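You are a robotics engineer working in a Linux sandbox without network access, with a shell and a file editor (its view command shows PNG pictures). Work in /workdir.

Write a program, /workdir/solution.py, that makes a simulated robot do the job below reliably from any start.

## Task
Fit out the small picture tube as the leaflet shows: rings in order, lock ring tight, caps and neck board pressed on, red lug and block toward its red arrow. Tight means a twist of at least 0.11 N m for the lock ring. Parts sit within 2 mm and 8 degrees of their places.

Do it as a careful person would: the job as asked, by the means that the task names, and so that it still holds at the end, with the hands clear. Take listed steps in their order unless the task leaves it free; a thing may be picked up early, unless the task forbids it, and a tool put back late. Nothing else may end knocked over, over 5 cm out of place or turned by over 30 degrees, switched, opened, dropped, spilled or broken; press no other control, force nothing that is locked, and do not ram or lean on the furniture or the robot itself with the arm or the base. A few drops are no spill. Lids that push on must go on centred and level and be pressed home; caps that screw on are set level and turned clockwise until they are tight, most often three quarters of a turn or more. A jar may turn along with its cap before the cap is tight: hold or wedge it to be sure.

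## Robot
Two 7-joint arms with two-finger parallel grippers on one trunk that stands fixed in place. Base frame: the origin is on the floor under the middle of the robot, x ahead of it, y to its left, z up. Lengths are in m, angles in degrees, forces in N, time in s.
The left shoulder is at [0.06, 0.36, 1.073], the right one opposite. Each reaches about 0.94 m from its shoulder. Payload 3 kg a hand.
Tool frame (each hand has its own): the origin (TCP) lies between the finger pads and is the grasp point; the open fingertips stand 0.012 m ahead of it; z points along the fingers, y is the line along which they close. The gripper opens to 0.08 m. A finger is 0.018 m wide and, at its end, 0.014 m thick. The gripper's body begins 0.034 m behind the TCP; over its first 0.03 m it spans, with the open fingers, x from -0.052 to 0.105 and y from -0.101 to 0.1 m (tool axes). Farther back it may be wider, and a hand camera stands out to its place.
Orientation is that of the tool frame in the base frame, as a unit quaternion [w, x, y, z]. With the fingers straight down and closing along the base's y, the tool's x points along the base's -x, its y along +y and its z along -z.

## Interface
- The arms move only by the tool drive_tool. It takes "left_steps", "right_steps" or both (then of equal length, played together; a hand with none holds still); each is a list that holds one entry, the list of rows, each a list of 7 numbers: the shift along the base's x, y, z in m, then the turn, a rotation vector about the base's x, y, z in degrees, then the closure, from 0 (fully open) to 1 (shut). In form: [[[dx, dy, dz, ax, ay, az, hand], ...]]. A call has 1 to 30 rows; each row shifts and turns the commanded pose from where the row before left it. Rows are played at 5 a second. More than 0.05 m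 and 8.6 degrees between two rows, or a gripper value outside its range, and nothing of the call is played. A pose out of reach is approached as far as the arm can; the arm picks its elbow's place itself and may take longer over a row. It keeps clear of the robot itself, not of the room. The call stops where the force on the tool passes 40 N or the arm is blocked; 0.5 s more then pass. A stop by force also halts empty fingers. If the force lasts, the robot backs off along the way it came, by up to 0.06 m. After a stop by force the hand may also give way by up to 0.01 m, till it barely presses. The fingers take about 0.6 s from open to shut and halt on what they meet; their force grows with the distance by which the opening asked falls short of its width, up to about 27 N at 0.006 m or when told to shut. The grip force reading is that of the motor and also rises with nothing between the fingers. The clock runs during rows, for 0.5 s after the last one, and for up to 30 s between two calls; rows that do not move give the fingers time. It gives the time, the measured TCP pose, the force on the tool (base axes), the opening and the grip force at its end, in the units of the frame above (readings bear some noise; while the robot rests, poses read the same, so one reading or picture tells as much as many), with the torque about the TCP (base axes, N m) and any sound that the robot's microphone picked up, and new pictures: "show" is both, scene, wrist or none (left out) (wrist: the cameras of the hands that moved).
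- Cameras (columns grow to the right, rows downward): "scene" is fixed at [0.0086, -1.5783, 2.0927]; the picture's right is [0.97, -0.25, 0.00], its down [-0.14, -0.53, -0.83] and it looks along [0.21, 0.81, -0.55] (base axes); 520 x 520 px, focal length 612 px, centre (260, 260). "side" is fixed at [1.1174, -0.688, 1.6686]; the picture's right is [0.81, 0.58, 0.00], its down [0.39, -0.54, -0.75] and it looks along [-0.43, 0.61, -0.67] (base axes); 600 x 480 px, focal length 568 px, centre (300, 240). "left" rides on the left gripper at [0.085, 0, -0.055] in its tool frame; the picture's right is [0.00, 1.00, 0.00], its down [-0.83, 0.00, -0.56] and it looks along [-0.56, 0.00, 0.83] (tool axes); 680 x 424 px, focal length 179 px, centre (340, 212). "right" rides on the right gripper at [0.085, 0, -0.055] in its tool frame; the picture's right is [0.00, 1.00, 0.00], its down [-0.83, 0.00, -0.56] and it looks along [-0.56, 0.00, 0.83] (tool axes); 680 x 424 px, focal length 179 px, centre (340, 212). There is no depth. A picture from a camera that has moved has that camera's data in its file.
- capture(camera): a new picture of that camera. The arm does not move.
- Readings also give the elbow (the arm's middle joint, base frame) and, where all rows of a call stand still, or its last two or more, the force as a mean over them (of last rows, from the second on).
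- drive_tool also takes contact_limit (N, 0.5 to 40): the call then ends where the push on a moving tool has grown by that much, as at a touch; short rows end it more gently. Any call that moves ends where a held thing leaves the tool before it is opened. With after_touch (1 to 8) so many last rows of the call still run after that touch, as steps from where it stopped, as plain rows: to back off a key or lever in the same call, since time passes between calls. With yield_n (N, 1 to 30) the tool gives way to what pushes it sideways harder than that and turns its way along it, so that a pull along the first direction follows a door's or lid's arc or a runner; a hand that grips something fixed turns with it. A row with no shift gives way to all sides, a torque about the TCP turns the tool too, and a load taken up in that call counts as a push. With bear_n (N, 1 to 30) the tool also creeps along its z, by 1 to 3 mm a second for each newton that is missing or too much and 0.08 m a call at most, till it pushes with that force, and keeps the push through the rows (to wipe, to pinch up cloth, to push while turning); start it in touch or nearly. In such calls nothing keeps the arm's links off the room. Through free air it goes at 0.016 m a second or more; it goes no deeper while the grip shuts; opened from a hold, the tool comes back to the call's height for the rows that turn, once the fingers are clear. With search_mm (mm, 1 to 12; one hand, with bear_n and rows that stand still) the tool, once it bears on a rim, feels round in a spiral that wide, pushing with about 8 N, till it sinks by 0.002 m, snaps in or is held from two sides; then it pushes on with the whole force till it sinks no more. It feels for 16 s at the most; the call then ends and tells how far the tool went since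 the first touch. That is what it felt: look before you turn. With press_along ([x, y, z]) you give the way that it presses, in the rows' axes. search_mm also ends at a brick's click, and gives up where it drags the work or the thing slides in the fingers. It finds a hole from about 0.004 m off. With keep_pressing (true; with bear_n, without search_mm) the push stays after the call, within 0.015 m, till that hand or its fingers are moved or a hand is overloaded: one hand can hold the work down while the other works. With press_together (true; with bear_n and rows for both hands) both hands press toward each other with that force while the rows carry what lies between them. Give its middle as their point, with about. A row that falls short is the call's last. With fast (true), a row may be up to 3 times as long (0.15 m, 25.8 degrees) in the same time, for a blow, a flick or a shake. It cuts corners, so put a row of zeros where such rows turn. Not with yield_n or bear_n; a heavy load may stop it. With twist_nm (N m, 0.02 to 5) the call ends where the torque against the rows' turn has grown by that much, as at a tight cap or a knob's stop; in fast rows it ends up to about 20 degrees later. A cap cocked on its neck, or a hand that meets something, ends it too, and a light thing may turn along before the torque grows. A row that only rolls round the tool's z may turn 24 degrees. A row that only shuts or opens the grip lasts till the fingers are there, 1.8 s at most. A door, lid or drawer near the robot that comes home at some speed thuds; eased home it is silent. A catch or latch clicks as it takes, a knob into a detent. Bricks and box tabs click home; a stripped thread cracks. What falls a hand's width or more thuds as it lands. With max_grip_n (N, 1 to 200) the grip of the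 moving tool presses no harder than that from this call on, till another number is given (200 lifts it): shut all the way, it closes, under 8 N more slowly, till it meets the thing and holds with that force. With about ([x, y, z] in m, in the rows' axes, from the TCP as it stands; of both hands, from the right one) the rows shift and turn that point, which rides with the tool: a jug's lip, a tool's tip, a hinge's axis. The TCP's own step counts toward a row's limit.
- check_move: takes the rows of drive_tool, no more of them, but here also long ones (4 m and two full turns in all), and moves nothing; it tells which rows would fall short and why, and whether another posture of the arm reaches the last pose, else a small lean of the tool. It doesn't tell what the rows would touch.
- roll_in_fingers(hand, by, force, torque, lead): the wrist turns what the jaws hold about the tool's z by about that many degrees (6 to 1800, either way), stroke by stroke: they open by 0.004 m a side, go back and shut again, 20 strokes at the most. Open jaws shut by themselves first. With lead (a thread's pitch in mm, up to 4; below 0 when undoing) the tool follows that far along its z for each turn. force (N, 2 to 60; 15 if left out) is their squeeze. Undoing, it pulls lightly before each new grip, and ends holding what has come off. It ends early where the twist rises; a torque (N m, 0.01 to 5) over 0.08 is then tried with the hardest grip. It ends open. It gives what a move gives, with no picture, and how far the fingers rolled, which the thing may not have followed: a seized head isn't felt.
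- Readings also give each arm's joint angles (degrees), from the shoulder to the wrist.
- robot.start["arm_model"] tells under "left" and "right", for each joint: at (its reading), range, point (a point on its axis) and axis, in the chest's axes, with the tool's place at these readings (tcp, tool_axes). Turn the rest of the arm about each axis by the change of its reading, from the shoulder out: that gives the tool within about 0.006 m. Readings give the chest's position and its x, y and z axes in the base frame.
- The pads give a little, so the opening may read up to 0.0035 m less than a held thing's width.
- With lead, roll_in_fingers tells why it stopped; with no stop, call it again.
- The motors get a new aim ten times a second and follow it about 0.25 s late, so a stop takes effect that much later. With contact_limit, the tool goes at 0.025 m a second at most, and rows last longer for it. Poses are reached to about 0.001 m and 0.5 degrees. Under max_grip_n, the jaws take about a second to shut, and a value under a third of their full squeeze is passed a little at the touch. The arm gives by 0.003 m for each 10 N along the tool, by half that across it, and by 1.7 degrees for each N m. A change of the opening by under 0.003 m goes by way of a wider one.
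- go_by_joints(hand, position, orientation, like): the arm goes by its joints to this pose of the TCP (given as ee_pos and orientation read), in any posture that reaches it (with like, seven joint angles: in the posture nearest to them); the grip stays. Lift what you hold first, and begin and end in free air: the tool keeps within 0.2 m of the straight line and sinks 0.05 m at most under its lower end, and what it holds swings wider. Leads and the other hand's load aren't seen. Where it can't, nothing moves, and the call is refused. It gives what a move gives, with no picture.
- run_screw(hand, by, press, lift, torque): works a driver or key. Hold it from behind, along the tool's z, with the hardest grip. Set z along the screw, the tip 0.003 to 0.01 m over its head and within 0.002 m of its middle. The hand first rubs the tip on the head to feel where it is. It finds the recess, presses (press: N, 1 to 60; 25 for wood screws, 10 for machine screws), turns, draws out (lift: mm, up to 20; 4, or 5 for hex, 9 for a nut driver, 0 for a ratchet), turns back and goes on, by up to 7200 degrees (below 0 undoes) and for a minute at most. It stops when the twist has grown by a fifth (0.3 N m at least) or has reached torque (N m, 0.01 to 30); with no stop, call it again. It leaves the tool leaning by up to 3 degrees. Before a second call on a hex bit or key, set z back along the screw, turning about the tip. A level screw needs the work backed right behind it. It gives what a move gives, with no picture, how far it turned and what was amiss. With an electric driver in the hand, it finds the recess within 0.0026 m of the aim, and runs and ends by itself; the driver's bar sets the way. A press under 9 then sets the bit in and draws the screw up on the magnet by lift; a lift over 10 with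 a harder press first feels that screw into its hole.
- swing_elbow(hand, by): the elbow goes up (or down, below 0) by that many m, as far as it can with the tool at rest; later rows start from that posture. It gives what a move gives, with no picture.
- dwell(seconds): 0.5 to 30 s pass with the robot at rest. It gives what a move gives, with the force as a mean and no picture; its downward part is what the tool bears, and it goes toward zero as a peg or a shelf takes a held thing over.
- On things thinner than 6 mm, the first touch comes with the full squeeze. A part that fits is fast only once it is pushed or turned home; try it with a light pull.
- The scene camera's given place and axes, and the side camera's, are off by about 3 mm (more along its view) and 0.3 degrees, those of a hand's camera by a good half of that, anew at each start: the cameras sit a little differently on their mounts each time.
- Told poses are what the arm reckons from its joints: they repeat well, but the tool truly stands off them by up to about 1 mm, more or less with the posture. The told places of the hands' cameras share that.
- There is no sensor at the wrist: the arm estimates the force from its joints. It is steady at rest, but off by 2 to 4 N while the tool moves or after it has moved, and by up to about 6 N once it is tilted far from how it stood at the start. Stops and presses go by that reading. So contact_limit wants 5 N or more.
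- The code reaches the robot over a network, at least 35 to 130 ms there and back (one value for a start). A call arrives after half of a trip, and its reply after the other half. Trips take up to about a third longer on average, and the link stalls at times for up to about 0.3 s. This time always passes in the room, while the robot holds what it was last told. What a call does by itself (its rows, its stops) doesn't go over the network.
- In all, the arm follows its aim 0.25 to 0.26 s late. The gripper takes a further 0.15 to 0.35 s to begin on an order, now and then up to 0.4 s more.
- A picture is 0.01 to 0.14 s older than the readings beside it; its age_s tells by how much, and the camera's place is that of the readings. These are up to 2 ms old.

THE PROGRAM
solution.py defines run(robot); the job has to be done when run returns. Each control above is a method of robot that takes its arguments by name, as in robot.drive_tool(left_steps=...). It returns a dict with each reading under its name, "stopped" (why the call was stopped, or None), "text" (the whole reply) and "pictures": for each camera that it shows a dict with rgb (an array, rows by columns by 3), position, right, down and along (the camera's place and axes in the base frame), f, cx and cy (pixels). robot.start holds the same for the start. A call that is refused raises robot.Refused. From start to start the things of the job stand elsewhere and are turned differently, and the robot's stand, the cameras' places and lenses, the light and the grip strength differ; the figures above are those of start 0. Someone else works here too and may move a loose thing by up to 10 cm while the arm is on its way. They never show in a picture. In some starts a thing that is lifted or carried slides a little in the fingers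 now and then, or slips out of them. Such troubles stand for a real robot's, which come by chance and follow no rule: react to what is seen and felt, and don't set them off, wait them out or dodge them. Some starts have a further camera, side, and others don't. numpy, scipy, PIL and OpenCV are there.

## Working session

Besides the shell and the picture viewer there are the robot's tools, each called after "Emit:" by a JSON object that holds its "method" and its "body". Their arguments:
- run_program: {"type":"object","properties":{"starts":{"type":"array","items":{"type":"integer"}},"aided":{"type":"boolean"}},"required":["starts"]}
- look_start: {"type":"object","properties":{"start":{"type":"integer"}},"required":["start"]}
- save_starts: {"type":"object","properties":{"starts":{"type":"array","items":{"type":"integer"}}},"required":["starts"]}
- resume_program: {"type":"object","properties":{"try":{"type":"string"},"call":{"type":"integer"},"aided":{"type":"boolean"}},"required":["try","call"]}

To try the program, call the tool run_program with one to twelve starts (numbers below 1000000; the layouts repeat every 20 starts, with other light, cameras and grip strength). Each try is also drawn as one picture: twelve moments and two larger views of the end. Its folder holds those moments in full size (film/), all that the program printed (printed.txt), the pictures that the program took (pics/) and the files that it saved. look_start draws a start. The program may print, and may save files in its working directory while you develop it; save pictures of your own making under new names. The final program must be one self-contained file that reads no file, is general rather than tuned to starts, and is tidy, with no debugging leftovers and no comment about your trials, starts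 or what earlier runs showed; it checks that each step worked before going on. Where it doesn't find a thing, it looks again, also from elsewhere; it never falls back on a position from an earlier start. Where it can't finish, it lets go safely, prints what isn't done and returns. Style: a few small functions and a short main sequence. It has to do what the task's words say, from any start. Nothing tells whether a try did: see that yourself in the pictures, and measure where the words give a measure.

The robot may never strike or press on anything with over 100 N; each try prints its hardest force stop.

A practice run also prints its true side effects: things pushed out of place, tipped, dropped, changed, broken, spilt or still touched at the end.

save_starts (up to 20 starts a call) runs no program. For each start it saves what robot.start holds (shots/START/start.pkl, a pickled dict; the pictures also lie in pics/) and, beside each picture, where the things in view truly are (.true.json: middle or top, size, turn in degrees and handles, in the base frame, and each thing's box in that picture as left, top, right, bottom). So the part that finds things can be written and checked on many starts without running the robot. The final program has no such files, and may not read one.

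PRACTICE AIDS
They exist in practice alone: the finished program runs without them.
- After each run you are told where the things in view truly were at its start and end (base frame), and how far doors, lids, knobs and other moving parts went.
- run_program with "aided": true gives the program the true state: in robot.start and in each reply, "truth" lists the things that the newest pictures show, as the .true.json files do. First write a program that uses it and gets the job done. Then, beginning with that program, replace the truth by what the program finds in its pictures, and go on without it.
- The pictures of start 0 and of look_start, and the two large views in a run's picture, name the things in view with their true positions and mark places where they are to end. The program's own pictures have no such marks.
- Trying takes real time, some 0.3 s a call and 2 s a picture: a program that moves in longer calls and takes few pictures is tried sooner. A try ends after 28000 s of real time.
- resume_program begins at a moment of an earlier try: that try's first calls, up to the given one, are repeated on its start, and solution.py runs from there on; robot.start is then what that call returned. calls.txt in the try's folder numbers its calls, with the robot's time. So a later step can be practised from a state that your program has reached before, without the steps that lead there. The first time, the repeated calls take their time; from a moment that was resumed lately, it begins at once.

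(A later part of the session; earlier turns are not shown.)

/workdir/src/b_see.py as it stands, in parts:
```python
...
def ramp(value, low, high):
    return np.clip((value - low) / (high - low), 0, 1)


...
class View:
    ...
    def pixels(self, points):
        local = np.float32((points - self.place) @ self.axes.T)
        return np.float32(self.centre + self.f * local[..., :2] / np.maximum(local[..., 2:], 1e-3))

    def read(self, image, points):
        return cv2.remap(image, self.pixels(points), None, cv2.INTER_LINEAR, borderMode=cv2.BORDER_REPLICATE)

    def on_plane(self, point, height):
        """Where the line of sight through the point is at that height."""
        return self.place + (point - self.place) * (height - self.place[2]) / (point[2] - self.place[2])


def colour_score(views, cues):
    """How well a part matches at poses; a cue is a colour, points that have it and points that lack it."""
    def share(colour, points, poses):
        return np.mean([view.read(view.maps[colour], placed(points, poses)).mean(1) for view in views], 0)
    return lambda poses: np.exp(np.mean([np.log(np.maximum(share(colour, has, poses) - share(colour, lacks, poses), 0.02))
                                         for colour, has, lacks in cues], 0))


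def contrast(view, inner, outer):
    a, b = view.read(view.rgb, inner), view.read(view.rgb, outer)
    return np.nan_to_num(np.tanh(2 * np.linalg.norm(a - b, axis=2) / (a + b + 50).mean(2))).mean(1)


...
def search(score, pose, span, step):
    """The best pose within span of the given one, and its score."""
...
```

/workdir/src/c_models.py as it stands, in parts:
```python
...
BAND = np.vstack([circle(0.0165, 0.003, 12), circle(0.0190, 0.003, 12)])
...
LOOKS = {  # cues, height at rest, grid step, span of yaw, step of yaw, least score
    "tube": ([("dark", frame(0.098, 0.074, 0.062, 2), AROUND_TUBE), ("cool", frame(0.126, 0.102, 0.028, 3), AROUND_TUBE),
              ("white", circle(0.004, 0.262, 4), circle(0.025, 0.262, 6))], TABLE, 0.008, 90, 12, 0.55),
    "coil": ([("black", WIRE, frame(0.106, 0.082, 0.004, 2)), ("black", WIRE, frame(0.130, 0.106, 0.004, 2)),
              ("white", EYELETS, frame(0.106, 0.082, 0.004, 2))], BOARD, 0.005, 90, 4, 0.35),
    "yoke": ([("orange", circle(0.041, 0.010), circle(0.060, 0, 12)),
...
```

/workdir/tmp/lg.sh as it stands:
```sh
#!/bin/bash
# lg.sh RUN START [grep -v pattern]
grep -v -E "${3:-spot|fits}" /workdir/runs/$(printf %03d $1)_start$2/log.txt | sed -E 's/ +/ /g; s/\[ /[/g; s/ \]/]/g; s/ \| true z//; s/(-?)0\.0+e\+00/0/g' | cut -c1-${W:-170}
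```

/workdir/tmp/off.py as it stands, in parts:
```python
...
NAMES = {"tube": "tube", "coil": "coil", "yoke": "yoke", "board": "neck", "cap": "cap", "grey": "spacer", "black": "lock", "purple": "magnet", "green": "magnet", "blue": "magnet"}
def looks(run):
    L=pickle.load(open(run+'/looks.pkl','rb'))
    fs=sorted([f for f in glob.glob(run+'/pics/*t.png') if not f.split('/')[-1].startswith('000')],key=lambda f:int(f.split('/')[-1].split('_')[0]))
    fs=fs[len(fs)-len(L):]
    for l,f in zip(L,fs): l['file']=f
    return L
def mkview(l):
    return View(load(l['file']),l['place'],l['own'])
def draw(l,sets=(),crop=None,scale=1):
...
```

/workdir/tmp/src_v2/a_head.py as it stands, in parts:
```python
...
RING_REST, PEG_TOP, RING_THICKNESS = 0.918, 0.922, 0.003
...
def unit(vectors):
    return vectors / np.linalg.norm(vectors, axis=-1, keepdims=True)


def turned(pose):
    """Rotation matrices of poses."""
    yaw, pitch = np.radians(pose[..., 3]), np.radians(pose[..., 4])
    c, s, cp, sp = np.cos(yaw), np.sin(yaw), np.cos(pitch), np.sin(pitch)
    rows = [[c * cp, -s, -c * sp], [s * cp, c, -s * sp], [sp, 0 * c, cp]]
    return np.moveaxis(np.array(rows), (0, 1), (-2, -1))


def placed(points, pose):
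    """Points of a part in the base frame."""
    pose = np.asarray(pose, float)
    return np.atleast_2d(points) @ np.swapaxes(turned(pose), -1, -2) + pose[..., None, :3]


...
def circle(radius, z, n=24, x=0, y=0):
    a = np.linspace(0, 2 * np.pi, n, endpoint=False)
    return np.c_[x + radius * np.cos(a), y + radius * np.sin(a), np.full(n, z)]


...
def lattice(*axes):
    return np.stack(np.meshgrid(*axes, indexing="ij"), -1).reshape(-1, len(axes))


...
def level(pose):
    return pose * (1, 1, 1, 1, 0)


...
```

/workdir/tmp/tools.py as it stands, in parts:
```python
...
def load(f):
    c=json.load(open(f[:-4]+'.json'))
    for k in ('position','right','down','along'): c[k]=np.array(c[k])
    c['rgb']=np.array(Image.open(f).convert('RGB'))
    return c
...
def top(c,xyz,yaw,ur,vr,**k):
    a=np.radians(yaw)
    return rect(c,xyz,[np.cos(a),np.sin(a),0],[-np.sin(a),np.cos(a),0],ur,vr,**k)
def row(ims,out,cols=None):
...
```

```bash
cd /workdir; W=250 tmp/lg.sh 21 4 'spot|fits|inhand|tube tube|BY JOINTS|heard' | grep -n -E "=====|TROUBLE|FAILED|OK|DROPPED|stray|touch" | cut -c1-260 | head -90
```

```text
1:[0 0] ===== survey
3:[29 43] OK survey
4:[29 43] ===== ring 0
8:[47 68] DROPPED from 0.09533571374081531 [0.6633 -0.0478 0.918 -9.9375 0.] [([0.628, -0.006, 0.909], 180)]
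9:[47 68] TROUBLE ring 0 dropped on purpose
10:[47 68] ===== ring 0
13:[87 120] stray purple [0.6275 -0.0063 0.9071 -65.625 -1.75] 0.66 err [-0.5 -0.3] yaw -79 z 0.909 tilt 180
16:[107 147] stray purple [0.6273 -0.0059 0.9074 53.75 -2.] 0.68 err [-0.7 0.1] yaw 41 z 0.909 tilt 180
17:[110 151] >> r stopped in row 6 (right hand): touch [0.6279 -0.006 0.9282 177.1358 0.1145] [-0.4 -0.6 0.2]
18:[111 152] >> r stopped in row 3 (right hand): touch [0.6279 -0.0058 0.9283 177.1358 0.1145] [1.5 -0.5 1.2]
19:[111 152] TROUBLE ring 0 the fingers came down on something
20:[111 152] ===== ring 0
23:[141 192] stray purple [0.6274 -0.0059 0.9073 -64.375 -3.25] 0.66 err [-0.6 0.1] yaw -77 z 0.909 tilt 180
24:[145 198] >> r stopped in row 6 (right hand): touch [0.6278 -0.0059 0.93 177.251 -0.3491] [0.3 -1.5 1.5]
25:[146 199] >> r stopped in row 3 (right hand): touch [0.628 -0.0054 0.9296 177.7091 -0.3482] [-0.8 0.3 1.2]
26:[146 199] TROUBLE ring 0 the fingers came down on something
27:[146 199] FAILED ring 0
28:[151 208] ===== ring 1
32:[170 233] DROPPED from 0.09809558148556205 [0.7336 0.0172 0.918 -0.1875 0.] [([0.628, -0.006, 0.909], 180), ([0.661, 0.026, 0.92], 29), ([0.602, -0.05, 0.921], 23)]
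33:[170 233] TROUBLE ring 1 dropped on purpose
34:[170 233] ===== ring 1
37:[202 270] stray purple [0.7337 0.0164 0.9166 -78.125 0.5] 0.72 err [-0.3 0.4] yaw -76 z 0.919 tilt 0
39:[215 286] OK ring 1
40:[215 286] ===== ring 2
44:[232 304] DROPPED from 0.245 [0.731 -0.0508 0.918 0. 0.] [([0.827, 0.023, 0.901], 0)]
45:[232 304] TROUBLE ring 2 dropped on purpose
46:[232 304] ===== ring 2
47:[313 416] TROUBLE ring 2 not found: grey
48:[313 416] ===== ring 2
50:[397 533] TROUBLE ring 2 not found: grey
51:[397 533] FAILED ring 2
52:[402 539] ===== ring 3
56:[421 562] DROPPED from 0.061625180483196616 [0.5978 0.022 0.918 -9.375 0.] [([0.628, -0.006, 0.909], 180), ([0.622, 0.016, 0.92], 22), ([0.662, 0.027, 0.92], 29), ([0.602, -0.05, 0.921], 23)]
57:[421 562] TROUBLE ring 3 dropped on purpose
58:[421 562] ===== ring 3
61:[453 597] stray green [0.6209 0.0158 0.9176 -25. -23.] 0.55 err [-1.1 -0.2] yaw -15 z 0.920 tilt 22
64:[473 625] stray green [0.6206 0.0157 0.9183 -27.5 -22.] 0.57 err [-1.4 -0.3] yaw -18 z 0.920 tilt 22
68:[509 680] stray green [0.5974 0.022 0.9171 22.5 -0.5] 0.63 err [-0.6 0.] yaw 76 z 0.919 tilt 0
71:[526 699] stray green [0.5977 0.022 0.9169 -32.5 -1.25] 0.64 err [-0.3 -0.] yaw 20 z 0.919 tilt 0
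73:[538 713] OK ring 3
74:[538 713] ===== ring 4
78:[554 730] DROPPED from 0.13846326982335902 [0.6606 -0.116 0.918 0.6562 0.] [([0.628, -0.006, 0.909], 180), ([0.668, 0.067, 0.907], 15), ([0.602, -0.05, 0.921], 23)]
79:[554 730] TROUBLE ring 4 dropped on purpose
80:[554 730] ===== ring 4
83:[594 785] stray green [0.6596 -0.1166 0.9166 -41.875 0.5] 0.60 err [-0.4 0.4] yaw -44 z 0.919 tilt 0
85:[607 800] OK ring 4
86:[607 800] ===== ring 5
90:[622 818] DROPPED from 0.06832997734134899 [0.5927 -0.1133 0.918 0. 0.] [([0.6, -0.104, 0.92], 30), ([0.827, 0.023, 0.901], 0)]
91:[622 818] TROUBLE ring 5 dropped on purpose
92:[622 818] ===== ring 5
95:[664 874] stray grey [0.5985 -0.1052 0.9169 57.5 -31.] 0.80 err [-1.5 -1.2] yaw -46 z 0.920 tilt 30
98:[684 898] stray grey [0.5988 -0.1052 0.9176 54.375 -32.] 0.72 err [-1.2 -1.2] yaw -50 z 0.920 tilt 30
102:[717 942] stray grey [0.5914 -0.1128 0.9161 -72.5 0.] 0.87 err [-0.6 0.2] yaw 64 z 0.919 tilt 0
104:[729 957] OK ring 5
105:[729 957] ===== ring 6
108:[744 969] stray blue [0.6009 -0.0496 0.9179 -41.875 -22.25] 0.66 err [-1.1 0.4] yaw -11 z 0.921 tilt 23
113:[775 1009] stray blue [0.6011 -0.0497 0.9179 -41.875 -22.5] 0.73 err [-0.9 0.3] yaw -11 z 0.921 tilt 23
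118:[806 1052] stray blue [0.6008 -0.0498 0.9176 -41.875 -21.25] 0.73 err [-1.2 0.2] yaw -11 z 0.921 tilt 23
121:[817 1070] TROUBLE ring 6 the part doesn't stay where it was seen
122:[817 1070] ===== ring 6
125:[844 1102] stray blue [0.6009 -0.0495 0.9174 -43.125 -20.75] 0.73 err [-1.1 0.5] yaw -12 z 0.921 tilt 23
128:[864 1133] stray blue [0.6009 -0.0494 0.9183 -41.25 -22.] 0.73 err [-1.1 0.6] yaw -10 z 0.921 tilt 23
132:[899 1180] stray blue [0.5945 -0.0457 0.9169 -67.5 1.25] 0.79 err [-0.5 0.3] yaw 42 z 0.919 tilt 0
134:[910 1194] DROPPED from 0.06234418423259508 [0.5945 -0.0457 0.9169 70.875 -0.] [([0.628, -0.006, 0.909], 180), ([0.652, -0.118, 0.921], 25), ([0.668, 0.067, 0.907], 15)]
135:[910 1194] TROUBLE ring 6 dropped on purpose
136:[910 1194] ===== ring 6
139:[952 1255] stray blue [0.5962 -0.0448 0.9164 -59.375 0.75] 0.77 err [-0.8 0.2] yaw 49 z 0.919 tilt 0
142:[967 1270] stray blue [0.5961 -0.0446 0.9164 57.5 0.75] 0.84 err [-0.9 0.4] yaw -14 z 0.919 tilt 0
144:[981 1286] OK ring 6
145:[981 1286] ===== ring 7
149:[1006 1311] stray blue [0.6678 0.0665 0.9039 81.25 -14.75] 0.74 err [-0.2 -0.5] yaw 74 z 0.907 tilt 15
152:[1021 1325] stray blue [0.6674 0.0666 0.9036 83.75 -14.25] 0.80 err [-0.6 -0.4] yaw 77 z 0.907 tilt 15
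156:[1051 1359] stray blue [0.6644 0.0189 0.9164 -11.875 -0.5] 0.80 err [-0.6 -0.1] yaw 19 z 0.919 tilt 0
159:[1066 1372] stray blue [0.6644 0.0188 0.9169 12.5 -0.5] 0.78 err [-0.6 -0.2] yaw 44 z 0.919 tilt 0
161:[1075 1386] DROPPED from 0.245 [0.6644 0.0188 0.9169 149.8438 -0.] [([0.628, -0.007, 0.909], 180), ([0.652, -0.118, 0.921], 25), ([0.648, 0.068, 0.907], 15)]
162:[1075 1386] TROUBLE ring 7 dropped on purpose
163:[1075 1386] ===== ring 7
166:[1107 1422] stray blue [0.6472 0.0676 0.9039 -89.375 16.] 0.80 err [-0.8 -0.4] yaw 75 z 0.907 tilt 15
169:[1122 1436] stray blue [0.647 0.0674 0.9033 -62.5 12.] 0.72 err [-1. -0.6] yaw -78 z 0.907 tilt 15
172:[1137 1455] stray blue [0.6467 0.0674 0.9038 -88.125 16.25] 0.76 err [-1.3 -0.6] yaw 76 z 0.907 tilt 15
175:[1152 1468] stray blue [0.6469 0.0673 0.9033 -83.75 15.5] 0.72 err [-1.1 -0.7] yaw 80 z 0.907 tilt 15
176:[1156 1474] >> l stopped in row 6 (left hand): touch [0.6467 0.0714 0.9164 -84.0179 -19.2273] [-0.1 -0.6 0.8]
180:[1183 1504] stray blue [0.6648 0.0182 0.9167 57.5 -1.75] 0.79 err [-1.2 0.2] yaw 78 z 0.919 tilt 0
183:[1198 1518] stray blue [0.665 0.0182 0.9162 20.625 0.] 0.78 err [-1. 0.2] yaw 41 z 0.919 tilt 0
185:[1210 1532] OK ring 7
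186:[1210 1532] ===== ring 8
190:[1227 1551] DROPPED from 0.06364648826337999 [0.7292 -0.119 0.918 0. 0.] []
191:[1227 1551] TROUBLE ring 8 dropped on purpose
192:[1227 1551] ===== ring 8
195:[1267 1605] stray black [0.7292 -0.1189 0.9051 -20. 1.5] 0.71 err [-0.8 -0.9] yaw 73 z 0.923 tilt 0
```

```bash
cd /workdir; cat > tmp/a1.py <<'E'
exec(open('/workdir/tmp/off.py').read())
L=looks('runs/021_start4')
print([(l['call']) for l in L if 47<l['call']<320])
ims=[]
def at(c): return min(L,key=lambda l:abs(l['call']-c))
for c in (107,141): ims.append(draw(at(c),[],((0.628,-0.006,0.909),90),2.5))
for c in (250,258): ims.append(draw(at(c),[circle(0.03,0.903,12,0.827,0.023)],((0.827,0.023,0.903),90),2.5))
ims.append(draw(at(29),[],None,1.3))
ims.append(draw(at(1267),[],((0.7292,-0.119,0.923),90),2.5))
row(ims,'tmp/o.png',4)
E
python3 tmp/a1.py; W=250 tmp/lg.sh 21 4 'xxxx' | awk -F'[][ ]' '$2>=232 && $2<=313' | cut -c1-150;  W=250 tmp/lg.sh 21 4 'xxxx' | tail -22 | cut -c1-200
```

```text
[59, 67, 75, 78, 81, 84, 87, 95, 98, 101, 104, 107, 121, 129, 132, 135, 138, 141, 156, 159, 170, 182, 187, 190, 193, 196, 199, 202, 209, 218, 221, 232, 244, 252, 260, 268, 276, 284, 292, 297, 305, 313]
[232 304] inhand [156.9712 -17.1083 -262.2861] tilt 0 yaw 58 0.0479
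[232 304] DROPPED from 0.245 [0.731 -0.0508 0.918 0. 0.] [([0.827, 0.023, 0.901], 0)]
[232 304] TROUBLE ring 2 dropped on purpose
[232 304] ===== ring 2
[244 323] tube tube [0.7385 0.229 0.9 -95.0625 0.] 0.37 err [-0.5 0.] yaw 1 z 1.031 tilt 0
[252 336] spot grey [0.8182 0.0199 0.918 0. 0.] 0.23 err [-8.8 -3.1] yaw -77 z 0.901 tilt 0
[260 349] spot grey [0.8157 0.0247 0.918 0. 0.] 0.36 err [-11.2 1.7] yaw -77 z 0.901 tilt 0
[268 359] spot grey [0.6134 -0.0885 0.918 0. 0.] 0.19 err [20.4 24.5] yaw -88 z 0.919 tilt 0
[276 369] spot grey [0.8106 0.03 0.918 0. 0.] 0.41 err [-16.4 7.] yaw -77 z 0.901 tilt 0
[284 379] spot grey [0.808 0.015 0.918 0. 0.] 0.30 err [-19. -8.] yaw -77 z 0.901 tilt 0
[292 388] spot grey [0.3532 0.6949 0.918 0. 0.] 0.30 err [-473.8 671.9] yaw -77 z 0.901 tilt 0
[297 394] spot grey [0.8198 0.0289 0.918 0. 0.] 0.39 err [-7.2 5.9] yaw -77 z 0.901 tilt 0
[305 406] spot grey [0.5824 -0.0817 0.918 0. 0.] 0.23 err [-10.6 31.3] yaw -88 z 0.919 tilt 0
[313 416] spot grey [0.6698 0.4658 0.918 0. 0.] 0.24 err [-157.2 442.8] yaw -77 z 0.901 tilt 0
[313 416] TROUBLE ring 2 not found: grey
[313 416] ===== ring 2
[1502 1983] way black right 0.3 [0.7279 -0.1193 0.915 59.125 0.] [0.7292 -0.119 0.928 60. 0.]
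[1507 1993] spot black [0.7284 -0.1177 0.905 0. 0.] 0.72 err [0.4 1.3] yaw 45 z 0.923 tilt 0
[1510 1997] fits ['0.900/0:0.33', '0.908/0:0.30', '0.918/0:0.45']
[1510 1997] fine black [0.7277 -0.1197 0.918 -150.875 0.] 0.44 err [-0.3 -0.7] yaw 74 z 0.923 tilt 0
[1519 2009] stray black [0.7313 -0.1173 0.9129 25. 19.5] 0.76 err [3.3 1.7] yaw 70 z 0.923 tilt 0
[1519 2009] way black right 0.8 [0.7283 -0.1187 0.9224 -155. -19.5] [0.7292 -0.119 0.928 330. 0.]
[1524 2018] spot black [0.7263 -0.1199 0.9129 0. 0.] 0.77 err [-1.7 -0.9] yaw 45 z 0.923 tilt 0
[1527 2021] fits ['0.900/0:0.32', '0.908/0:0.33', '0.918/0:0.45']
[1527 2021] fine black [0.7286 -0.1187 0.918 -155. 0.] 0.45 err [0.6 0.3] yaw 70 z 0.923 tilt 0
[1536 2030] stray black [0.7277 -0.1196 0.9051 -94.375 1.5] 0.71 err [-0.3 -0.6] yaw -49 z 0.923 tilt 0
[1536 2030] way black right 0.5 [0.7277 -0.1196 0.9151 54.625 0.] [0.7292 -0.119 0.928 120. 0.]
[1539 2034] spot black [0.7296 -0.12 0.9051 0. 0.] 0.74 err [1.6 -1.] yaw 45 z 0.923 tilt 0
[1542 2038] fits ['0.900/0:0.32', '0.908/0:0.29', '0.918/0:0.41']
[1542 2038] fine black [0.7274 -0.1201 0.918 -155.375 0.] 0.45 err [-0.6 -1.1] yaw 70 z 0.923 tilt 0
[1551 2049] stray black [0.7296 -0.1221 0.9111 -65.625 15.75] 0.76 err [1.6 -3.1] yaw -21 z 0.923 tilt 0
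[1551 2049] way black right 1.1 [0.7285 -0.1196 0.9207 -65.625 15.75] [0.7292 -0.119 0.928 150. 0.]
[1556 2058] spot black [0.7281 -0.1205 0.9111 0. 0.] 0.75 err [0.1 -1.5] yaw 45 z 0.923 tilt 0
[1559 2061] fits ['0.900/0:0.27', '0.908/0:0.28', '0.918/0:0.37']
[1559 2061] fine black [0.7266 -0.1172 0.918 -65.625 0.] 0.32 err [-1.4 1.8] yaw -21 z 0.923 tilt 0
[1574 2092] stray black [0.7282 -0.1197 0.9059 -80. 2.25] 0.69 err [0.2 -0.7] yaw -35 z 0.923 tilt 0
[1574 2092] TROUBLE ring 8 the part doesn't stay where it was seen
[1574 2092] FAILED ring 8
```

View /workdir/tmp/o.png

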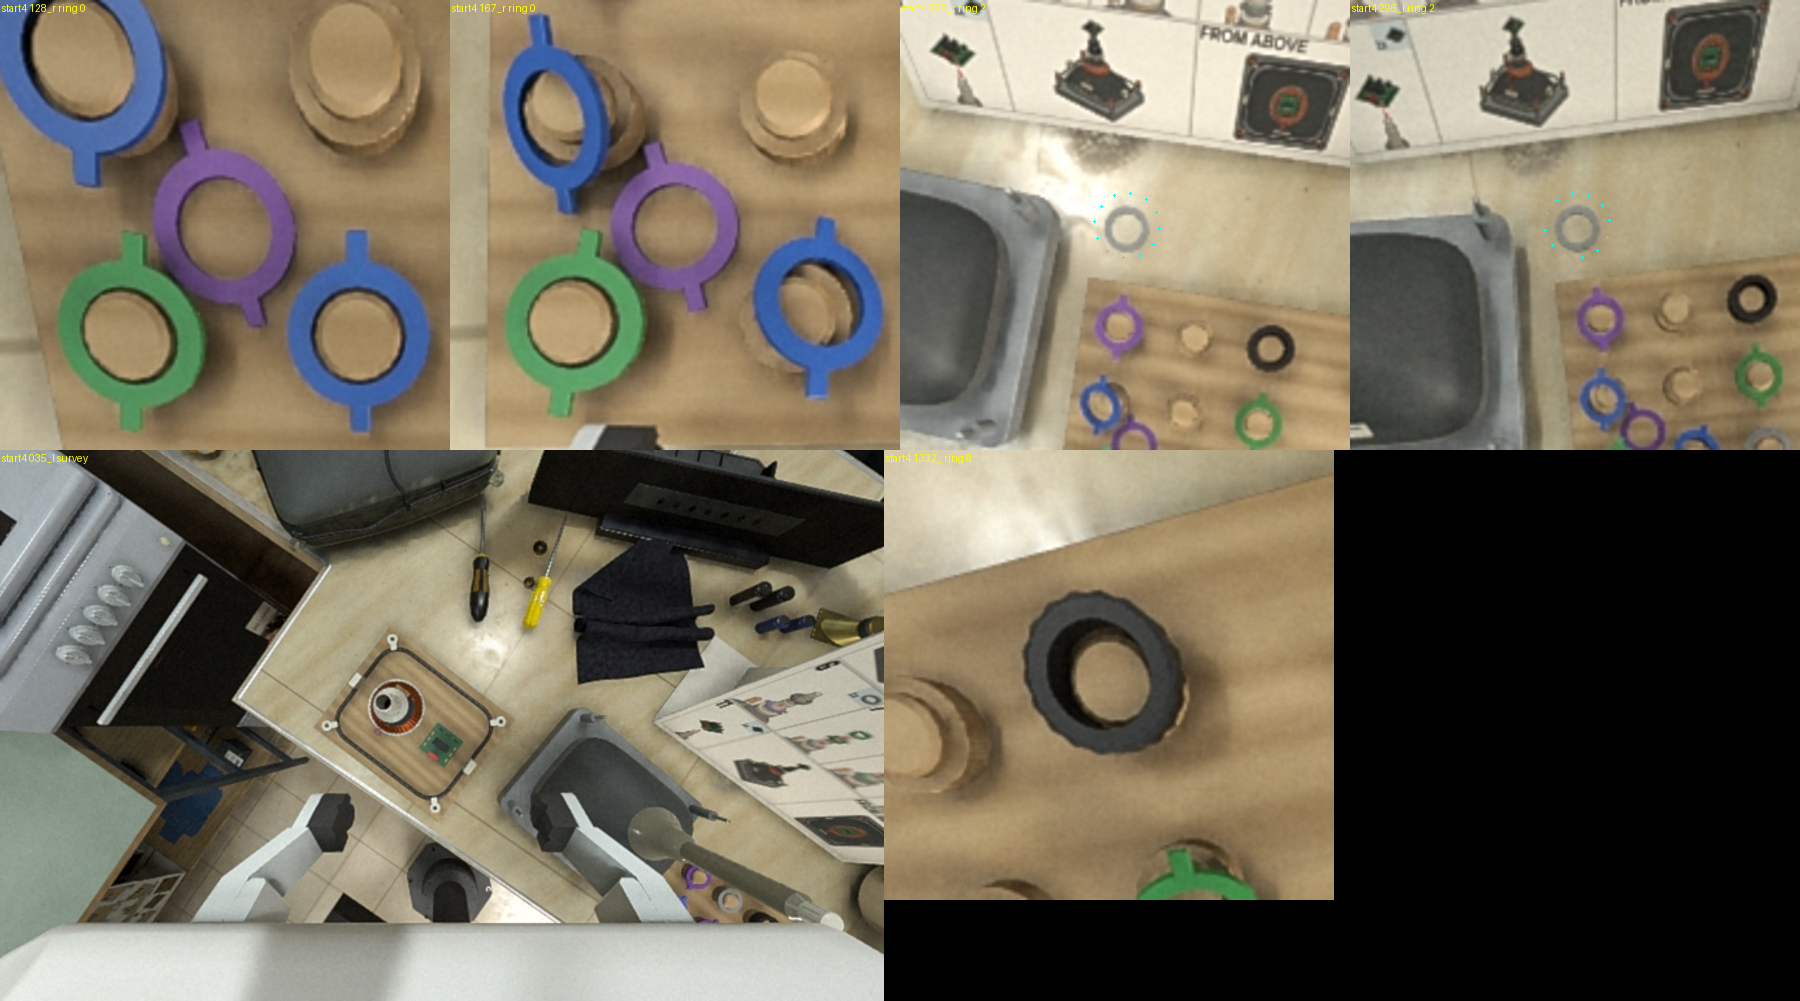

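```bash
cd /workdir; W=250 tmp/lg.sh 21 4 'xxxx' | awk -F'[][ ]' '$2>=729 && $2<=817' | cut -c1-150; ls runs | tr '\n' ' '
```

```text
[729 957] OK ring 5
[729 957] ===== ring 6
[729 957] way blue left 0.8 [0.5918 -0.0483 0.9269 225. -40.] [0.7351 0.2282 1.1119 189.6875 -40.]
[732 960] spot blue [0.6018 -0.0507 0.918 0. 0.] 0.61 err [-0.2 -0.7] yaw 31 z 0.921 tilt 23
[735 962] fits ['0.900/0:0.25', '0.908/0:0.29', '0.918/0:0.27']
[735 962] fine blue [0.6007 -0.0515 0.908 0. 0.] 0.35 err [-1.3 -1.5] yaw 31 z 0.921 tilt 23
[744 969] stray blue [0.6009 -0.0496 0.9179 -41.875 -22.25] 0.66 err [-1.1 0.4] yaw -11 z 0.921 tilt 23
[744 969] way blue right 1.2 [0.6037 -0.0521 0.9272 -41.875 -22.25] [0.5943 -0.0458 0.928 30. 0.]
[752 985] spot blue [0.6018 -0.0505 0.9179 0. 0.] 0.67 err [-0.2 -0.5] yaw 31 z 0.921 tilt 23
[755 987] fits ['0.900/0:0.23', '0.908/0:0.22', '0.918/0:0.26']
[755 987] fine blue [0.5983 -0.0482 0.918 -41.875 0.] 0.27 err [-3.7 1.8] yaw -11 z 0.921 tilt 23
[755 987] way blue left 1.0 [0.5948 -0.049 0.9269 192.9688 -40.] [0.7351 0.2282 1.1119 189.6875 -40.]
[763 1000] spot blue [0.6015 -0.0503 0.918 0. 0.] 0.60 err [-0.5 -0.3] yaw 31 z 0.921 tilt 23
[766 1002] fits ['0.900/0:0.23', '0.908/0:0.28', '0.918/0:0.28']
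[766 1002] fine blue [0.6004 -0.0507 0.908 -32.0312 0.] 0.35 err [-1.6 -0.7] yaw -1 z 0.921 tilt 23
[775 1009] stray blue [0.6011 -0.0497 0.9179 -41.875 -22.5] 0.73 err [-0.9 0.3] yaw -11 z 0.921 tilt 23
[775 1009] way blue right 1.2 [0.6039 -0.0523 0.9272 -41.875 -22.5] [0.5943 -0.0458 0.928 30. 0.]
[783 1024] spot blue [0.5999 -0.0491 0.9179 0. 0.] 0.65 err [-2.1 0.9] yaw 31 z 0.921 tilt 23
[786 1026] fits ['0.900/0:0.23', '0.908/0:0.22', '0.918/0:0.26']
[786 1026] fine blue [0.5984 -0.048 0.918 -41.875 0.] 0.27 err [-3.6 2.] yaw -11 z 0.921 tilt 23
[786 1026] way blue left 1.0 [0.5949 -0.0488 0.9269 192.0312 -40.] [0.7351 0.2282 1.1119 189.6875 -40.]
[794 1042] spot blue [0.6029 -0.0484 0.918 0. 0.] 0.59 err [0.9 1.6] yaw 31 z 0.921 tilt 23
[797 1044] fits ['0.900/0:0.22', '0.908/0:0.28', '0.918/0:0.28']
[797 1044] fine blue [0.6006 -0.0505 0.908 -32.9688 0.] 0.34 err [-1.4 -0.5] yaw -2 z 0.921 tilt 23
[806 1052] stray blue [0.6008 -0.0498 0.9176 -41.875 -21.25] 0.73 err [-1.2 0.2] yaw -11 z 0.921 tilt 23
[806 1052] way blue right 1.3 [0.6035 -0.0522 0.9269 -41.875 -21.25] [0.5943 -0.0458 0.928 30. 0.]
[814 1067] spot blue [0.6022 -0.0508 0.9176 0. 0.] 0.68 err [0.2 -0.8] yaw 31 z 0.921 tilt 23
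[817 1070] fits ['0.900/0:0.23', '0.908/0:0.23', '0.918/0:0.26']
[817 1070] fine blue [0.5985 -0.0483 0.918 -41.875 0.] 0.28 err [-3.5 1.7] yaw -11 z 0.921 tilt 23
[817 1070] TROUBLE ring 6 the part doesn't stay where it was seen
[817 1070] ===== ring 6
002_start1 003_start2 004_start2 005_start2 006_start2 007_start2 008_start2 009_start2 010_start2 011_start2 012_start2 013_start15 013_start2 013_start3 013_start9 016_start0 016_start1 016_start11 016_start15 016_start16 016_start3 016_start7 016_start9 017_start0 017_start11 017_start15 017_start2 017_start3 017_start9 018_start1 018_start11 018_start2 018_start9 019_start1 019_start2 020_start0 020_start1 020_start10 020_start16 020_start3 020_start7 021_start13 021_start15 021_start18 021_start4 
```

```bash
cd /workdir; cat > tmp/a2.py <<'E'
exec(open('/workdir/tmp/off.py').read())
ims=[]
for s in range(20):
    f=glob.glob(f'shots/{s}/pics/*right.png')[0]
    c=load(f)
    T=json.load(open(f[:-4]+'.true.json')); T=T if isinstance(T,list) else T['things']
    TT=[t for g in glob.glob(f'shots/{s}/pics/*.true.json') for t in (lambda d:d if isinstance(d,list) else d['things'])(json.load(open(g)))]
    lock=[t for t in TT if 'lock' in t['name']][0]['centre']
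    ims.append(top(c,[lock[0]-0.07,lock[1]+0.06,0.91],-90,(-170,190),(-190,190),s=1,tick=1000))
    ImageDraw.Draw(ims[-1]).text((3,3),str(s),fill='red')
row(ims,'tmp/o.png',5)
E
python3 tmp/a2.py
```

```text
(no output)
```

View /workdir/tmp/o.png

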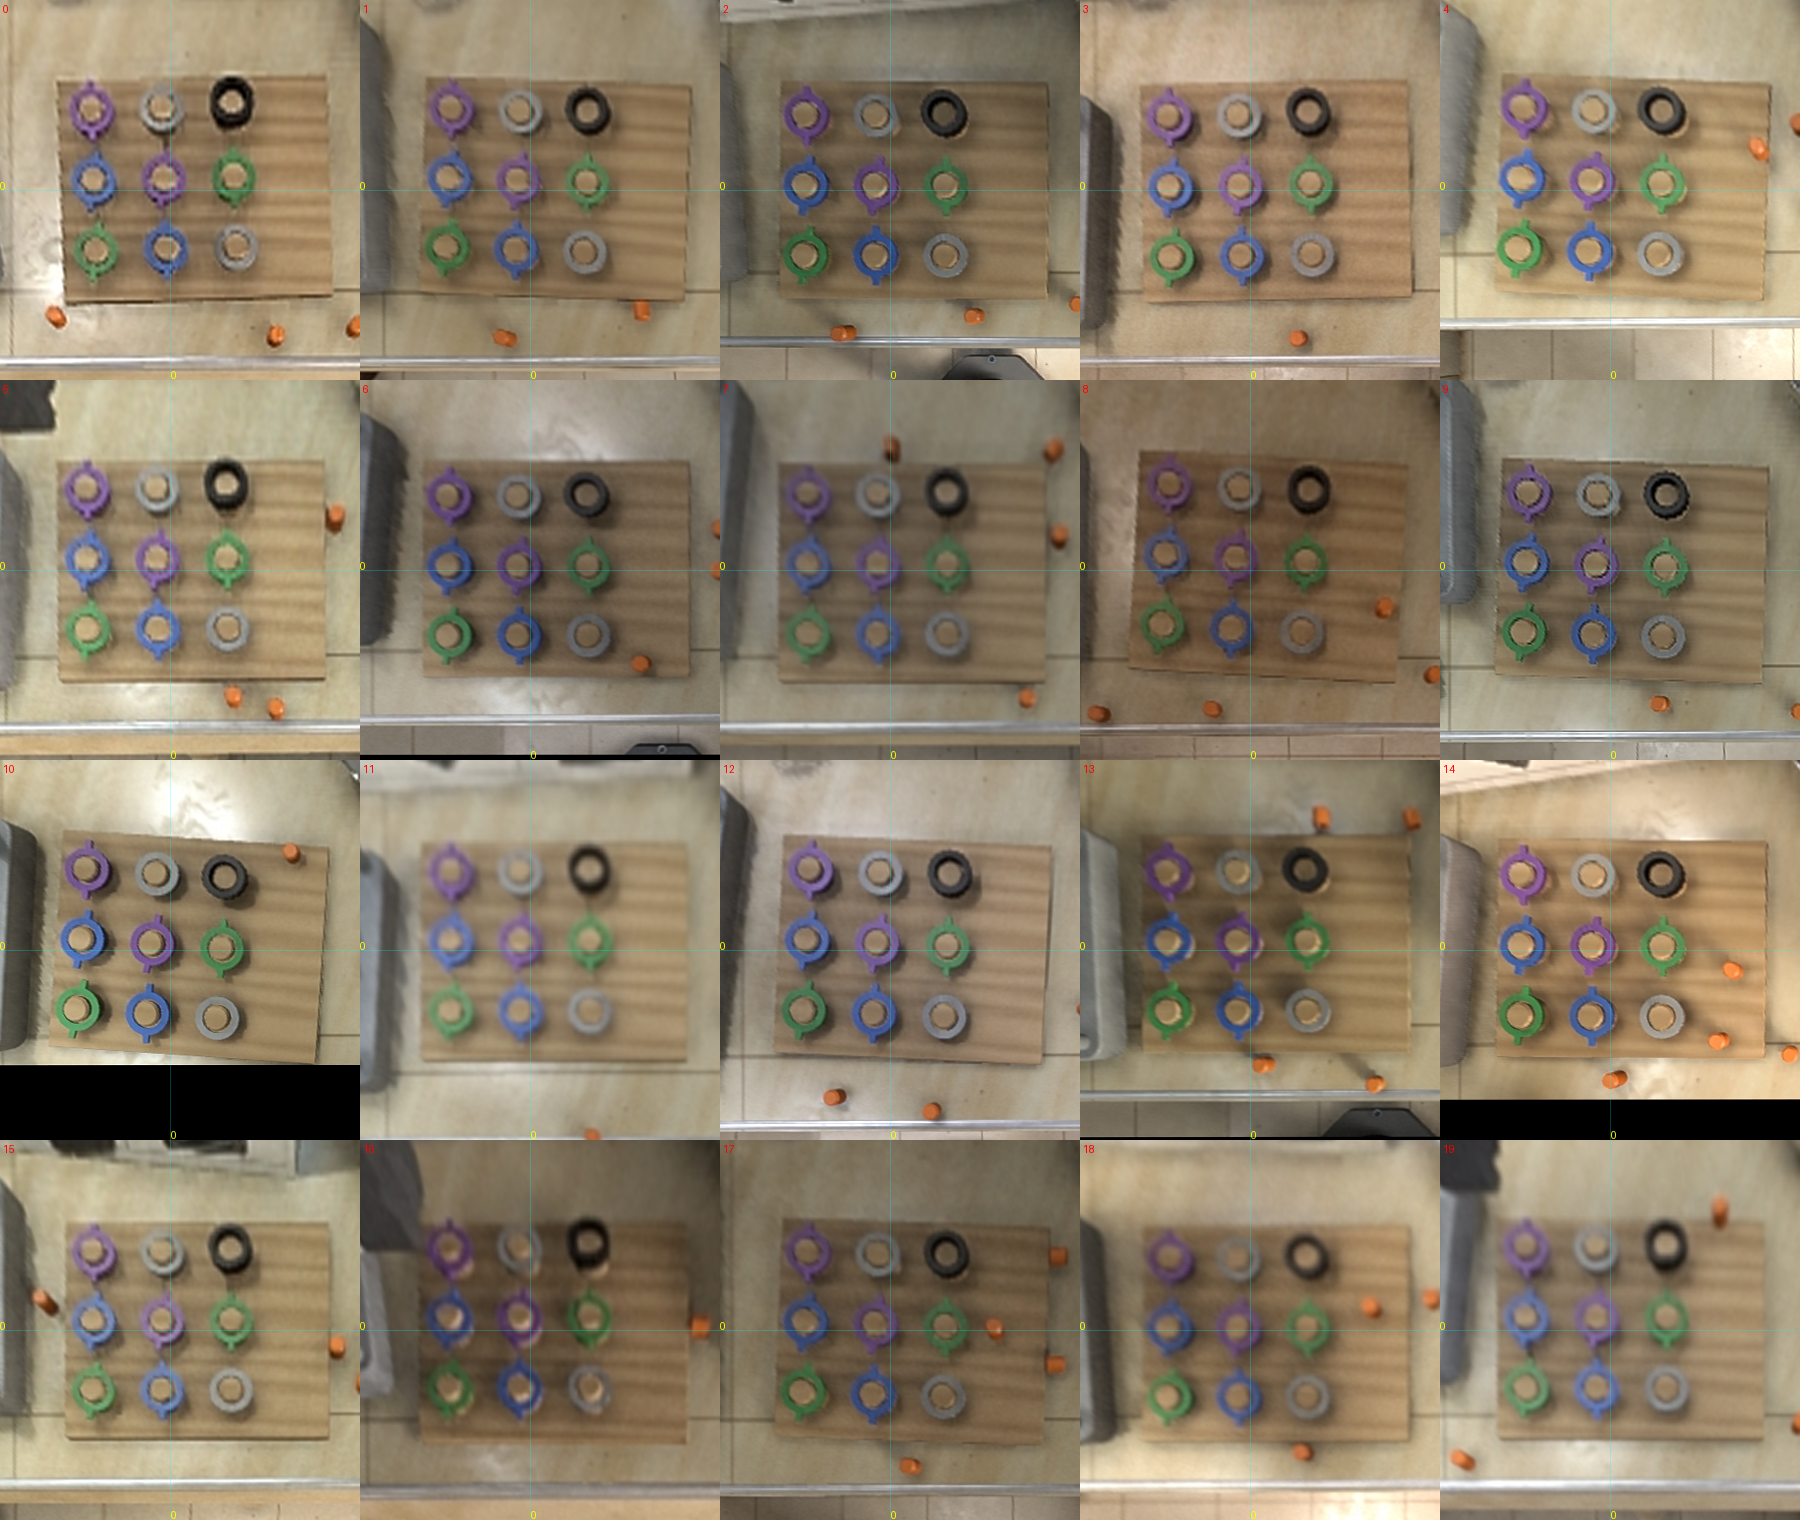

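```bash
cd /workdir; grep -h " fine " runs/020_start*/log.txt runs/021_start1[38]/log.txt runs/019*/log.txt | python3 -c "
import sys,re,numpy as np,collections
D=collections.defaultdict(list)
for l in sys.stdin:
    m=re.search(r'fine (\w+) \[.*?\] ([\d.]+)',l)
    D[m[1]].append(float(m[2]))
for k,v in D.items(): print(k,len(v),np.percentile(v,[0,10,50,100]))
"
cat > tmp/s1.py <<'E'
exec(open('/workdir/tmp/off.py').read())
import re,os
def triples():
    S=[]
    for run in sorted(glob.glob('runs/02[1-9]_start*')+glob.glob('runs/0[3-9]?_start*')):
        if not os.path.exists(run+'/looks.pkl'): continue
        L=looks(run); idx={l['call']:i for i,l in enumerate(L)}
        rough=None
        for line in open(run+'/log.txt'):
            m=re.match(r'\[(\d+) \d+\] (fine|stray) (\w+) \[(.*?)\] ([\d.]+)',line)
            if not m: continue
            p=np.array(m[4].split(),float)
            if m[2]=='fine': rough=p; continue
            i=idx[int(m[1])]
            ts=[t for t in L[i]['truth'] if NAMES[m[3]] in t['name']]
            if not ts: continue
            t=min(ts,key=lambda t:np.linalg.norm(p[:2]-t['centre'][:2]))
            S.append((run[5:],m[3],rough,p,t,L[i-2:i+1]))
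    return S
S=triples()
def outline(view, poses, radius, height):
    """Points on the outline of a cylinder at poses, and the ways outward from them; a radius below 0 gives a bore's."""
    axis = turned(poses)[:, None, :, 2]
    outward = Rotation.align_vectors([poses[0, :3] - view.place], [(0, 0, 1)])[0].apply(circle(1, 0, 24))
    along = (axis * outward).sum(2, keepdims=True)
    return poses[:, None, :3] + height / 2 * (np.tanh(12 * along) * axis + (0, 0, 1)) + radius * unit(outward - along * axis), outward
def ring_score(views, colour, wc=0.5, reach=(0.0008,0.0018), we=1):
    height = 0.011 if colour == "black" else 0.003
    def score(poses):
        total=0
        for view in views:
            for radius in (0.0213 if colour=='black' else 0.021, -0.0145):
                edge, outward = outline(view, poses, radius, height)
                for r in reach:
                    a,b=edge-r*outward,edge+r*outward
                    total=total+we*contrast(view,a,b)+wc*(view.read(view.maps[colour],a)-view.read(view.maps[colour],b)).mean(1)
        return total/len(views)/2/len(reach)
    return score
def fit2(views,colour,rough,**k):
    top = 0.0055 if colour == "black" else 0.0015
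    band = BAND + (0, 0, top - 0.003)
    match = colour_score(views, [(colour, band, circle(0.007, top, 8)), (colour, band, circle(0.027, top, 12))])
    pose, _ = search(match, level(rough), (0.02, 0.02, 0.024, 0, 0), (0.004, 0.004, 0.004, 1, 1))
    return search(ring_score(views,colour,**k), pose * (1, 1, 1, 0, 0), (0.002, 0.002, 0.004, 90, 48), (0.002, 0.002, 0.002, 20, 8))
if __name__=='__main__':
  V=[[mkview(l) for l in s[5]] for s in S]
  for k in (dict(),dict(reach=(0.0008,)),dict(we=0,wc=1),dict(wc=0,reach=(0.0008,))):
    R=[];t0=time.time()
    for (run,c,rough,old,t,ls),views in zip(S,V):
        p,s=fit2(views,c,rough,**k)
        h=0.0055 if c=='black' else 0.0015
        tilt=min(t['tilt'],180-t['tilt'])
        R.append([(p[2]+h-t['centre'][2])*1000,abs(p[4])-tilt,s,(old[2]+h-t['centre'][2])*1000,abs(old[4])-tilt,c=='black',c=='grey',tilt>0,np.linalg.norm(p[:2]-t['centre'][:2])*1000])
    R=np.array(R); print(k,len(R),(time.time()-t0)/len(R))
    for name,m in (('black',R[:,5]>0),('grey',R[:,6]>0),('flat',(R[:,5]+R[:,6]+R[:,7])==0),('lean',((R[:,5]+R[:,6])==0)&(R[:,7]>0))):
        print('  ',name,m.sum(),'z',np.percentile(R[m,0],[0,50,100]).round(1),'tilt',np.percentile(R[m,1],[0,50,100]).round(1),'score',np.percentile(R[m,2],[0,50]).round(2),'xy',R[m,8].max().round(1),'| old z',np.percentile(R[m,3],[0,50,100]).round(1),np.percentile(R[m,4],[0,50,100]).round(1))
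E
python3 tmp/s1.py
```

```text
{} 46 1.1908959357634834
   black 15 z [-2.5 -1.7 -1.3] tilt [ 7.8 10.  11. ] score [0.65 0.75] xy 1.5 | old z [-12.5  -7.5  -4.6] [ 0.2 15.8 20.5]
   grey 3 z [-0.5 -0.1  0.1] tilt [-0.8 -0.5  0.5] score [0.77 0.83] xy 0.8 | old z [-1.6 -1.4 -0.9] [0. 1. 2.]
   flat 15 z [-0.8 -0.1  0.5] tilt [0.  1.2 3. ] score [0.66 0.75] xy 1.2 | old z [-1.3 -0.6  0.4] [0.  0.8 3.2]
   lean 13 z [-1.8 -1.2  0.1] tilt [1.2 2.  2.8] score [0.67 0.82] xy 1.4 | old z [-2.2 -1.6 -0.2] [-3.  -0.5  1.2]
{'reach': (0.0008,)} 46 0.6941165302110754
   black 15 z [-2.5 -2.  -1.5] tilt [ 0.5  8.5 12.8] score [0.51 0.6 ] xy 1.6 | old z [-12.5  -7.5  -4.6] [ 0.2 15.8 20.5]
   grey 3 z [-0.5  0.1  0.2] tilt [-1.8 -0.2  0. ] score [0.65 0.72] xy 0.7 | old z [-1.6 -1.4 -0.9] [0. 1. 2.]
   flat 15 z [-0.8 -0.2  0.6] tilt [0.  1.2 3. ] score [0.57 0.66] xy 1.3 | old z [-1.3 -0.6  0.4] [0.  0.8 3.2]
   lean 13 z [-2.  -1.4 -0. ] tilt [0.2 2.  3. ] score [0.57 0.7 ] xy 1.3 | old z [-2.2 -1.6 -0.2] [-3.  -0.5  1.2]
{'we': 0, 'wc': 1} 46 1.0770721228226372
   black 15 z [-3.3 -2.3 -1.9] tilt [ 8.8 10.5 12.5] score [0.33 0.39] xy 1.8 | old z [-12.5  -7.5  -4.6] [ 0.2 15.8 20.5]
   grey 3 z [-0.9 -0.3 -0.2] tilt [-0.5  0.   0.5] score [0.66 0.77] xy 0.8 | old z [-1.6 -1.4 -0.9] [0. 1. 2.]
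   flat 15 z [-0.7 -0.   0.9] tilt [0.  1.5 3.5] score [0.47 0.68] xy 1.3 | old z [-1.3 -0.6  0.4] [0.  0.8 3.2]
   lean 13 z [-1.9 -1.4 -0.1] tilt [0.2 2.  4. ] score [0.45 0.68] xy 1.3 | old z [-2.2 -1.6 -0.2] [-3.  -0.5  1.2]
{'wc': 0, 'reach': (0.0008,)} 46 0.5930892384570577
   black 15 z [-2.  -1.6 -0.9] tilt [0.  1.2 9.5] score [0.41 0.48] xy 1.4 | old z [-12.5  -7.5  -4.6] [ 0.2 15.8 20.5]
   grey 3 z [-0.2  0.2  0.6] tilt [-2.  -0.5  0.2] score [0.38 0.41] xy 0.7 | old z [-1.6 -1.4 -0.9] [0. 1. 2.]
   flat 15 z [-1.4 -0.   1.1] tilt [0.5 2.2 5.2] score [0.3  0.42] xy 1.2 | old z [-1.3 -0.6  0.4] [0.  0.8 3.2]
   lean 13 z [-1.4 -0.9  0.1] tilt [0.2 2.2 3.8] score [0.33 0.38] xy 1.4 | old z [-2.2 -1.6 -0.2] [-3.  -0.5  1.2]Traceback (most recent call last):
  File "<string>", line 6, in <module>
    D[m[1]].append(float(m[2]))
      ~^^^
TypeError: 'NoneType' object is not subscriptable
```

```bash
cd /workdir; grep -h " fine " runs/020_start*/log.txt runs/021_start1[38]/log.txt  | python3 -c "
import sys,re,numpy as np,collections
D=collections.defaultdict(list)
for l in sys.stdin:
    m=re.search(r'fine (\w+) \[.*?\] ([\d.]+)',l)
    if m: D[m[1]].append(float(m[2]))
for k,v in D.items(): print(k,len(v),np.percentile(v,[0,10,50,100]))
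"
cat > tmp/g1.py <<'E'
exec(open('/workdir/tmp/off.py').read())
# grey ring on the table: views that hold it
C=[]
for run in sorted(glob.glob('runs/019_start*')+glob.glob('runs/021_start*')):
    for l in looks(run):
        for t in l['truth']:
            if 'spacer' in t['name'] and t['centre'][2]<0.905 and l['pose'][2]>1.2: C.append((run,l,t))
print(len(C),set((r,tuple(t['centre'])) for r,l,t in C))
def tone(image):
    red, green, blue = np.log(image + 7.0).transpose(2, 0, 1)
    return np.dstack([red - green, blue - green]), (red + green + blue) / 3
for run,l,t in C[::3]:
    v=mkview(l); rgb=np.nan_to_num(v.rgb,nan=128)
    (hue,light),(ha,la)=tone(rgb),tone(cv2.medianBlur(np.uint8(rgb),51))
    P=placed(BAND,np.array([*t['centre'][:2],0.9,0,0]))[None]
    print(run[5:],l['call'],v.read(np.float32(hue-ha),P).mean(1).round(2),v.read(np.float32(light-la),P).mean().round(2), v.read(v.maps['grey'],P).mean().round(2))
E
python3 tmp/g1.py
```

```text
coil 10 [0.24  0.276 0.305 0.39 ]
cap 56 [0.   0.57 0.64 0.73]
yoke 16 [0.6  0.64 0.69 0.76]
purple 9 [0.34  0.348 0.42  0.5  ]
grey 9 [0.38  0.404 0.51  0.55 ]
green 8 [0.32  0.334 0.415 0.47 ]
blue 8 [0.41  0.424 0.475 0.55 ]
black 4 [0.42  0.42  0.445 0.48 ]
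board 8 [0.32  0.327 0.395 0.5  ]
75 {('runs/021_start4', (0.827, 0.023, 0.901)), ('runs/019_start2', (0.403, -0.438, 0.901))}
019_start2 417 [[-0.02  0.07]] 0.09 0.23
019_start2 440 [[-0.04  0.1 ]] -0.21 0.35
019_start2 464 [[0. 0.]] 0.0 0.0
019_start2 487 [[0. 0.]] 0.0 0.0
019_start2 515 [[-0.04  0.08]] -0.13 0.3
019_start2 536 [[ 0.01 -0.06]] 0.08 0.09
019_start2 557 [[0. 0.]] 0.0 0.0
019_start2 588 [[-0.03  0.09]] -0.19 0.32
019_start2 606 [[-0.02  0.07]] 0.06 0.24
019_start2 627 [[-0.02  0.05]] 0.19 0.17
019_start2 653 [[-0.02  0.07]] 0.08 0.24
019_start2 676 [[-0.04  0.1 ]] -0.21 0.34
019_start2 700 [[0. 0.]] 0.0 0.0
019_start2 723 [[0. 0.]] 0.0 0.0
021_start4 260 [[-0.05  0.11]] -0.11 0.43
021_start4 284 [[-0.04  0.08]] -0.08 0.31
021_start4 305 [[-0.04  0.07]] -0.13 0.25
021_start4 336 [[-0.05  0.09]] -0.1 0.36
021_start4 360 [[-0.06  0.11]] -0.11 0.47
021_start4 381 [[-0.05  0.13]] -0.12 0.5
021_start4 433 [[-0.05  0.13]] -0.15 0.5
021_start4 574 [[-0.04  0.07]] -0.14 0.25
021_start4 827 [[-0.06  0.13]] -0.14 0.51
021_start4 989 [[-0.05  0.1 ]] -0.1 0.4
021_start4 1239 [[-0.06  0.13]] -0.15 0.52
```

```bash
cd /workdir; cat > tmp/g2.py <<'E'
exec(open('/workdir/tmp/off.py').read())
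C=[];D=[]
for run in sorted(glob.glob('runs/019_start*')+glob.glob('runs/02*_start*')+glob.glob('runs/018*')):
    LL=[l for l in looks(run) if l['pose'][2]>1.2 and abs(l['pose'][4]+34)<1]
    for i,l in enumerate(LL):
        G=[t for t in l['truth'] if 'spacer' in t['name']]
        if any(t['centre'][2]<0.905 for t in G): C.append((run,l))
        elif i<8: D.append((run,l))
C=C[::3]; D=D[::3]
print(len(C),len(D))
def tone(image):
    red, green, blue = np.log(image + 7.0).transpose(2, 0, 1)
    return np.dstack([red - green, blue - green]), (red + green + blue) / 3
def variants(rgb):
    (hue,light),(ha,la)=tone(rgb),tone(cv2.medianBlur(np.uint8(rgb),51))
    d=(hue-ha)@(-0.45,0.89); p=(hue-ha)@(0.89,0.45); g=np.exp(-0.5*(p/0.1)**2)*ramp(light-la,-0.8,-0.4)
    return [np.exp(-0.5 * (((hue - ha - (-0.13, 0.24)) / (0.11, 0.12)) ** 2).sum(2))*ramp(light-la,-0.8,-0.4),
        ramp(d,0.02,0.12)*ramp(d,0.6,0.4)*g, np.sqrt(ramp(d,0.02,0.2))*ramp(d,0.6,0.4)*g, ramp(d,0.0,0.14)*ramp(d,0.6,0.4)*g]
R={k:dict(table=[],peg=[],false=[]) for k in range(4)}
for run,l in C+D:
    v=mkview(l); mask=np.isnan(v.rgb[...,0]); rgb=cv2.GaussianBlur(np.float32(load(l['file'])['rgb']),(0,0),0.7)
    mid=l['place'][:2]+(0.05,0)
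    grid=np.array([*mid,RING_REST,0,0])+lattice(np.arange(-0.25,0.25,0.003),np.arange(-0.25,0.25,0.003),[0],[0],[0])
    for k,m in enumerate(variants(rgb)):
        m=np.float32(m); m[mask]=0; v.maps['grey']=m
        sc=colour_score([v],LOOKS['grey'][0]); s=np.concatenate([sc(g) for g in np.array_split(grid,8)])
        near=np.zeros(len(grid),bool)
        for t in l['truth']:
            if 'ring' not in t['name']: continue
            d=np.linalg.norm(grid[:,:3]-v.on_plane(np.array(t['centre']),RING_REST),axis=1)
            near|=d<0.02
            if 'spacer' in t['name'] and d.min()<0.004 and t['centre'][2]<0.93:
                u=v.pixels(np.array(t['centre'])).astype(int)
                if 15<u[0]<665 and 15<u[1]<410 and not mask[u[1]-15:u[1]+15,u[0]-15:u[0]+15].any():
                    R[k]['table' if t['centre'][2]<0.905 else 'peg'].append(s[d<0.008].max())
        R[k]['false'].append(s[~near].max())
for k,r in R.items(): print(k,{n:(len(v),np.percentile(v,[0,10,25,50,75,90,100]).round(2)) for n,v in r.items()})
E
python3 tmp/g2.py
```

```text
Traceback (most recent call last):
  File "/workdir/tmp/g2.py", line 4, in <module>
    LL=[l for l in looks(run) if l['pose'][2]>1.2 and abs(l['pose'][4]+34)<1]
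                   ~~~~~^^^^^
  File "<string>", line 8, in looks
FileNotFoundError: [Errno 2] No such file or directory: 'runs/018_start1/looks.pkl'
```

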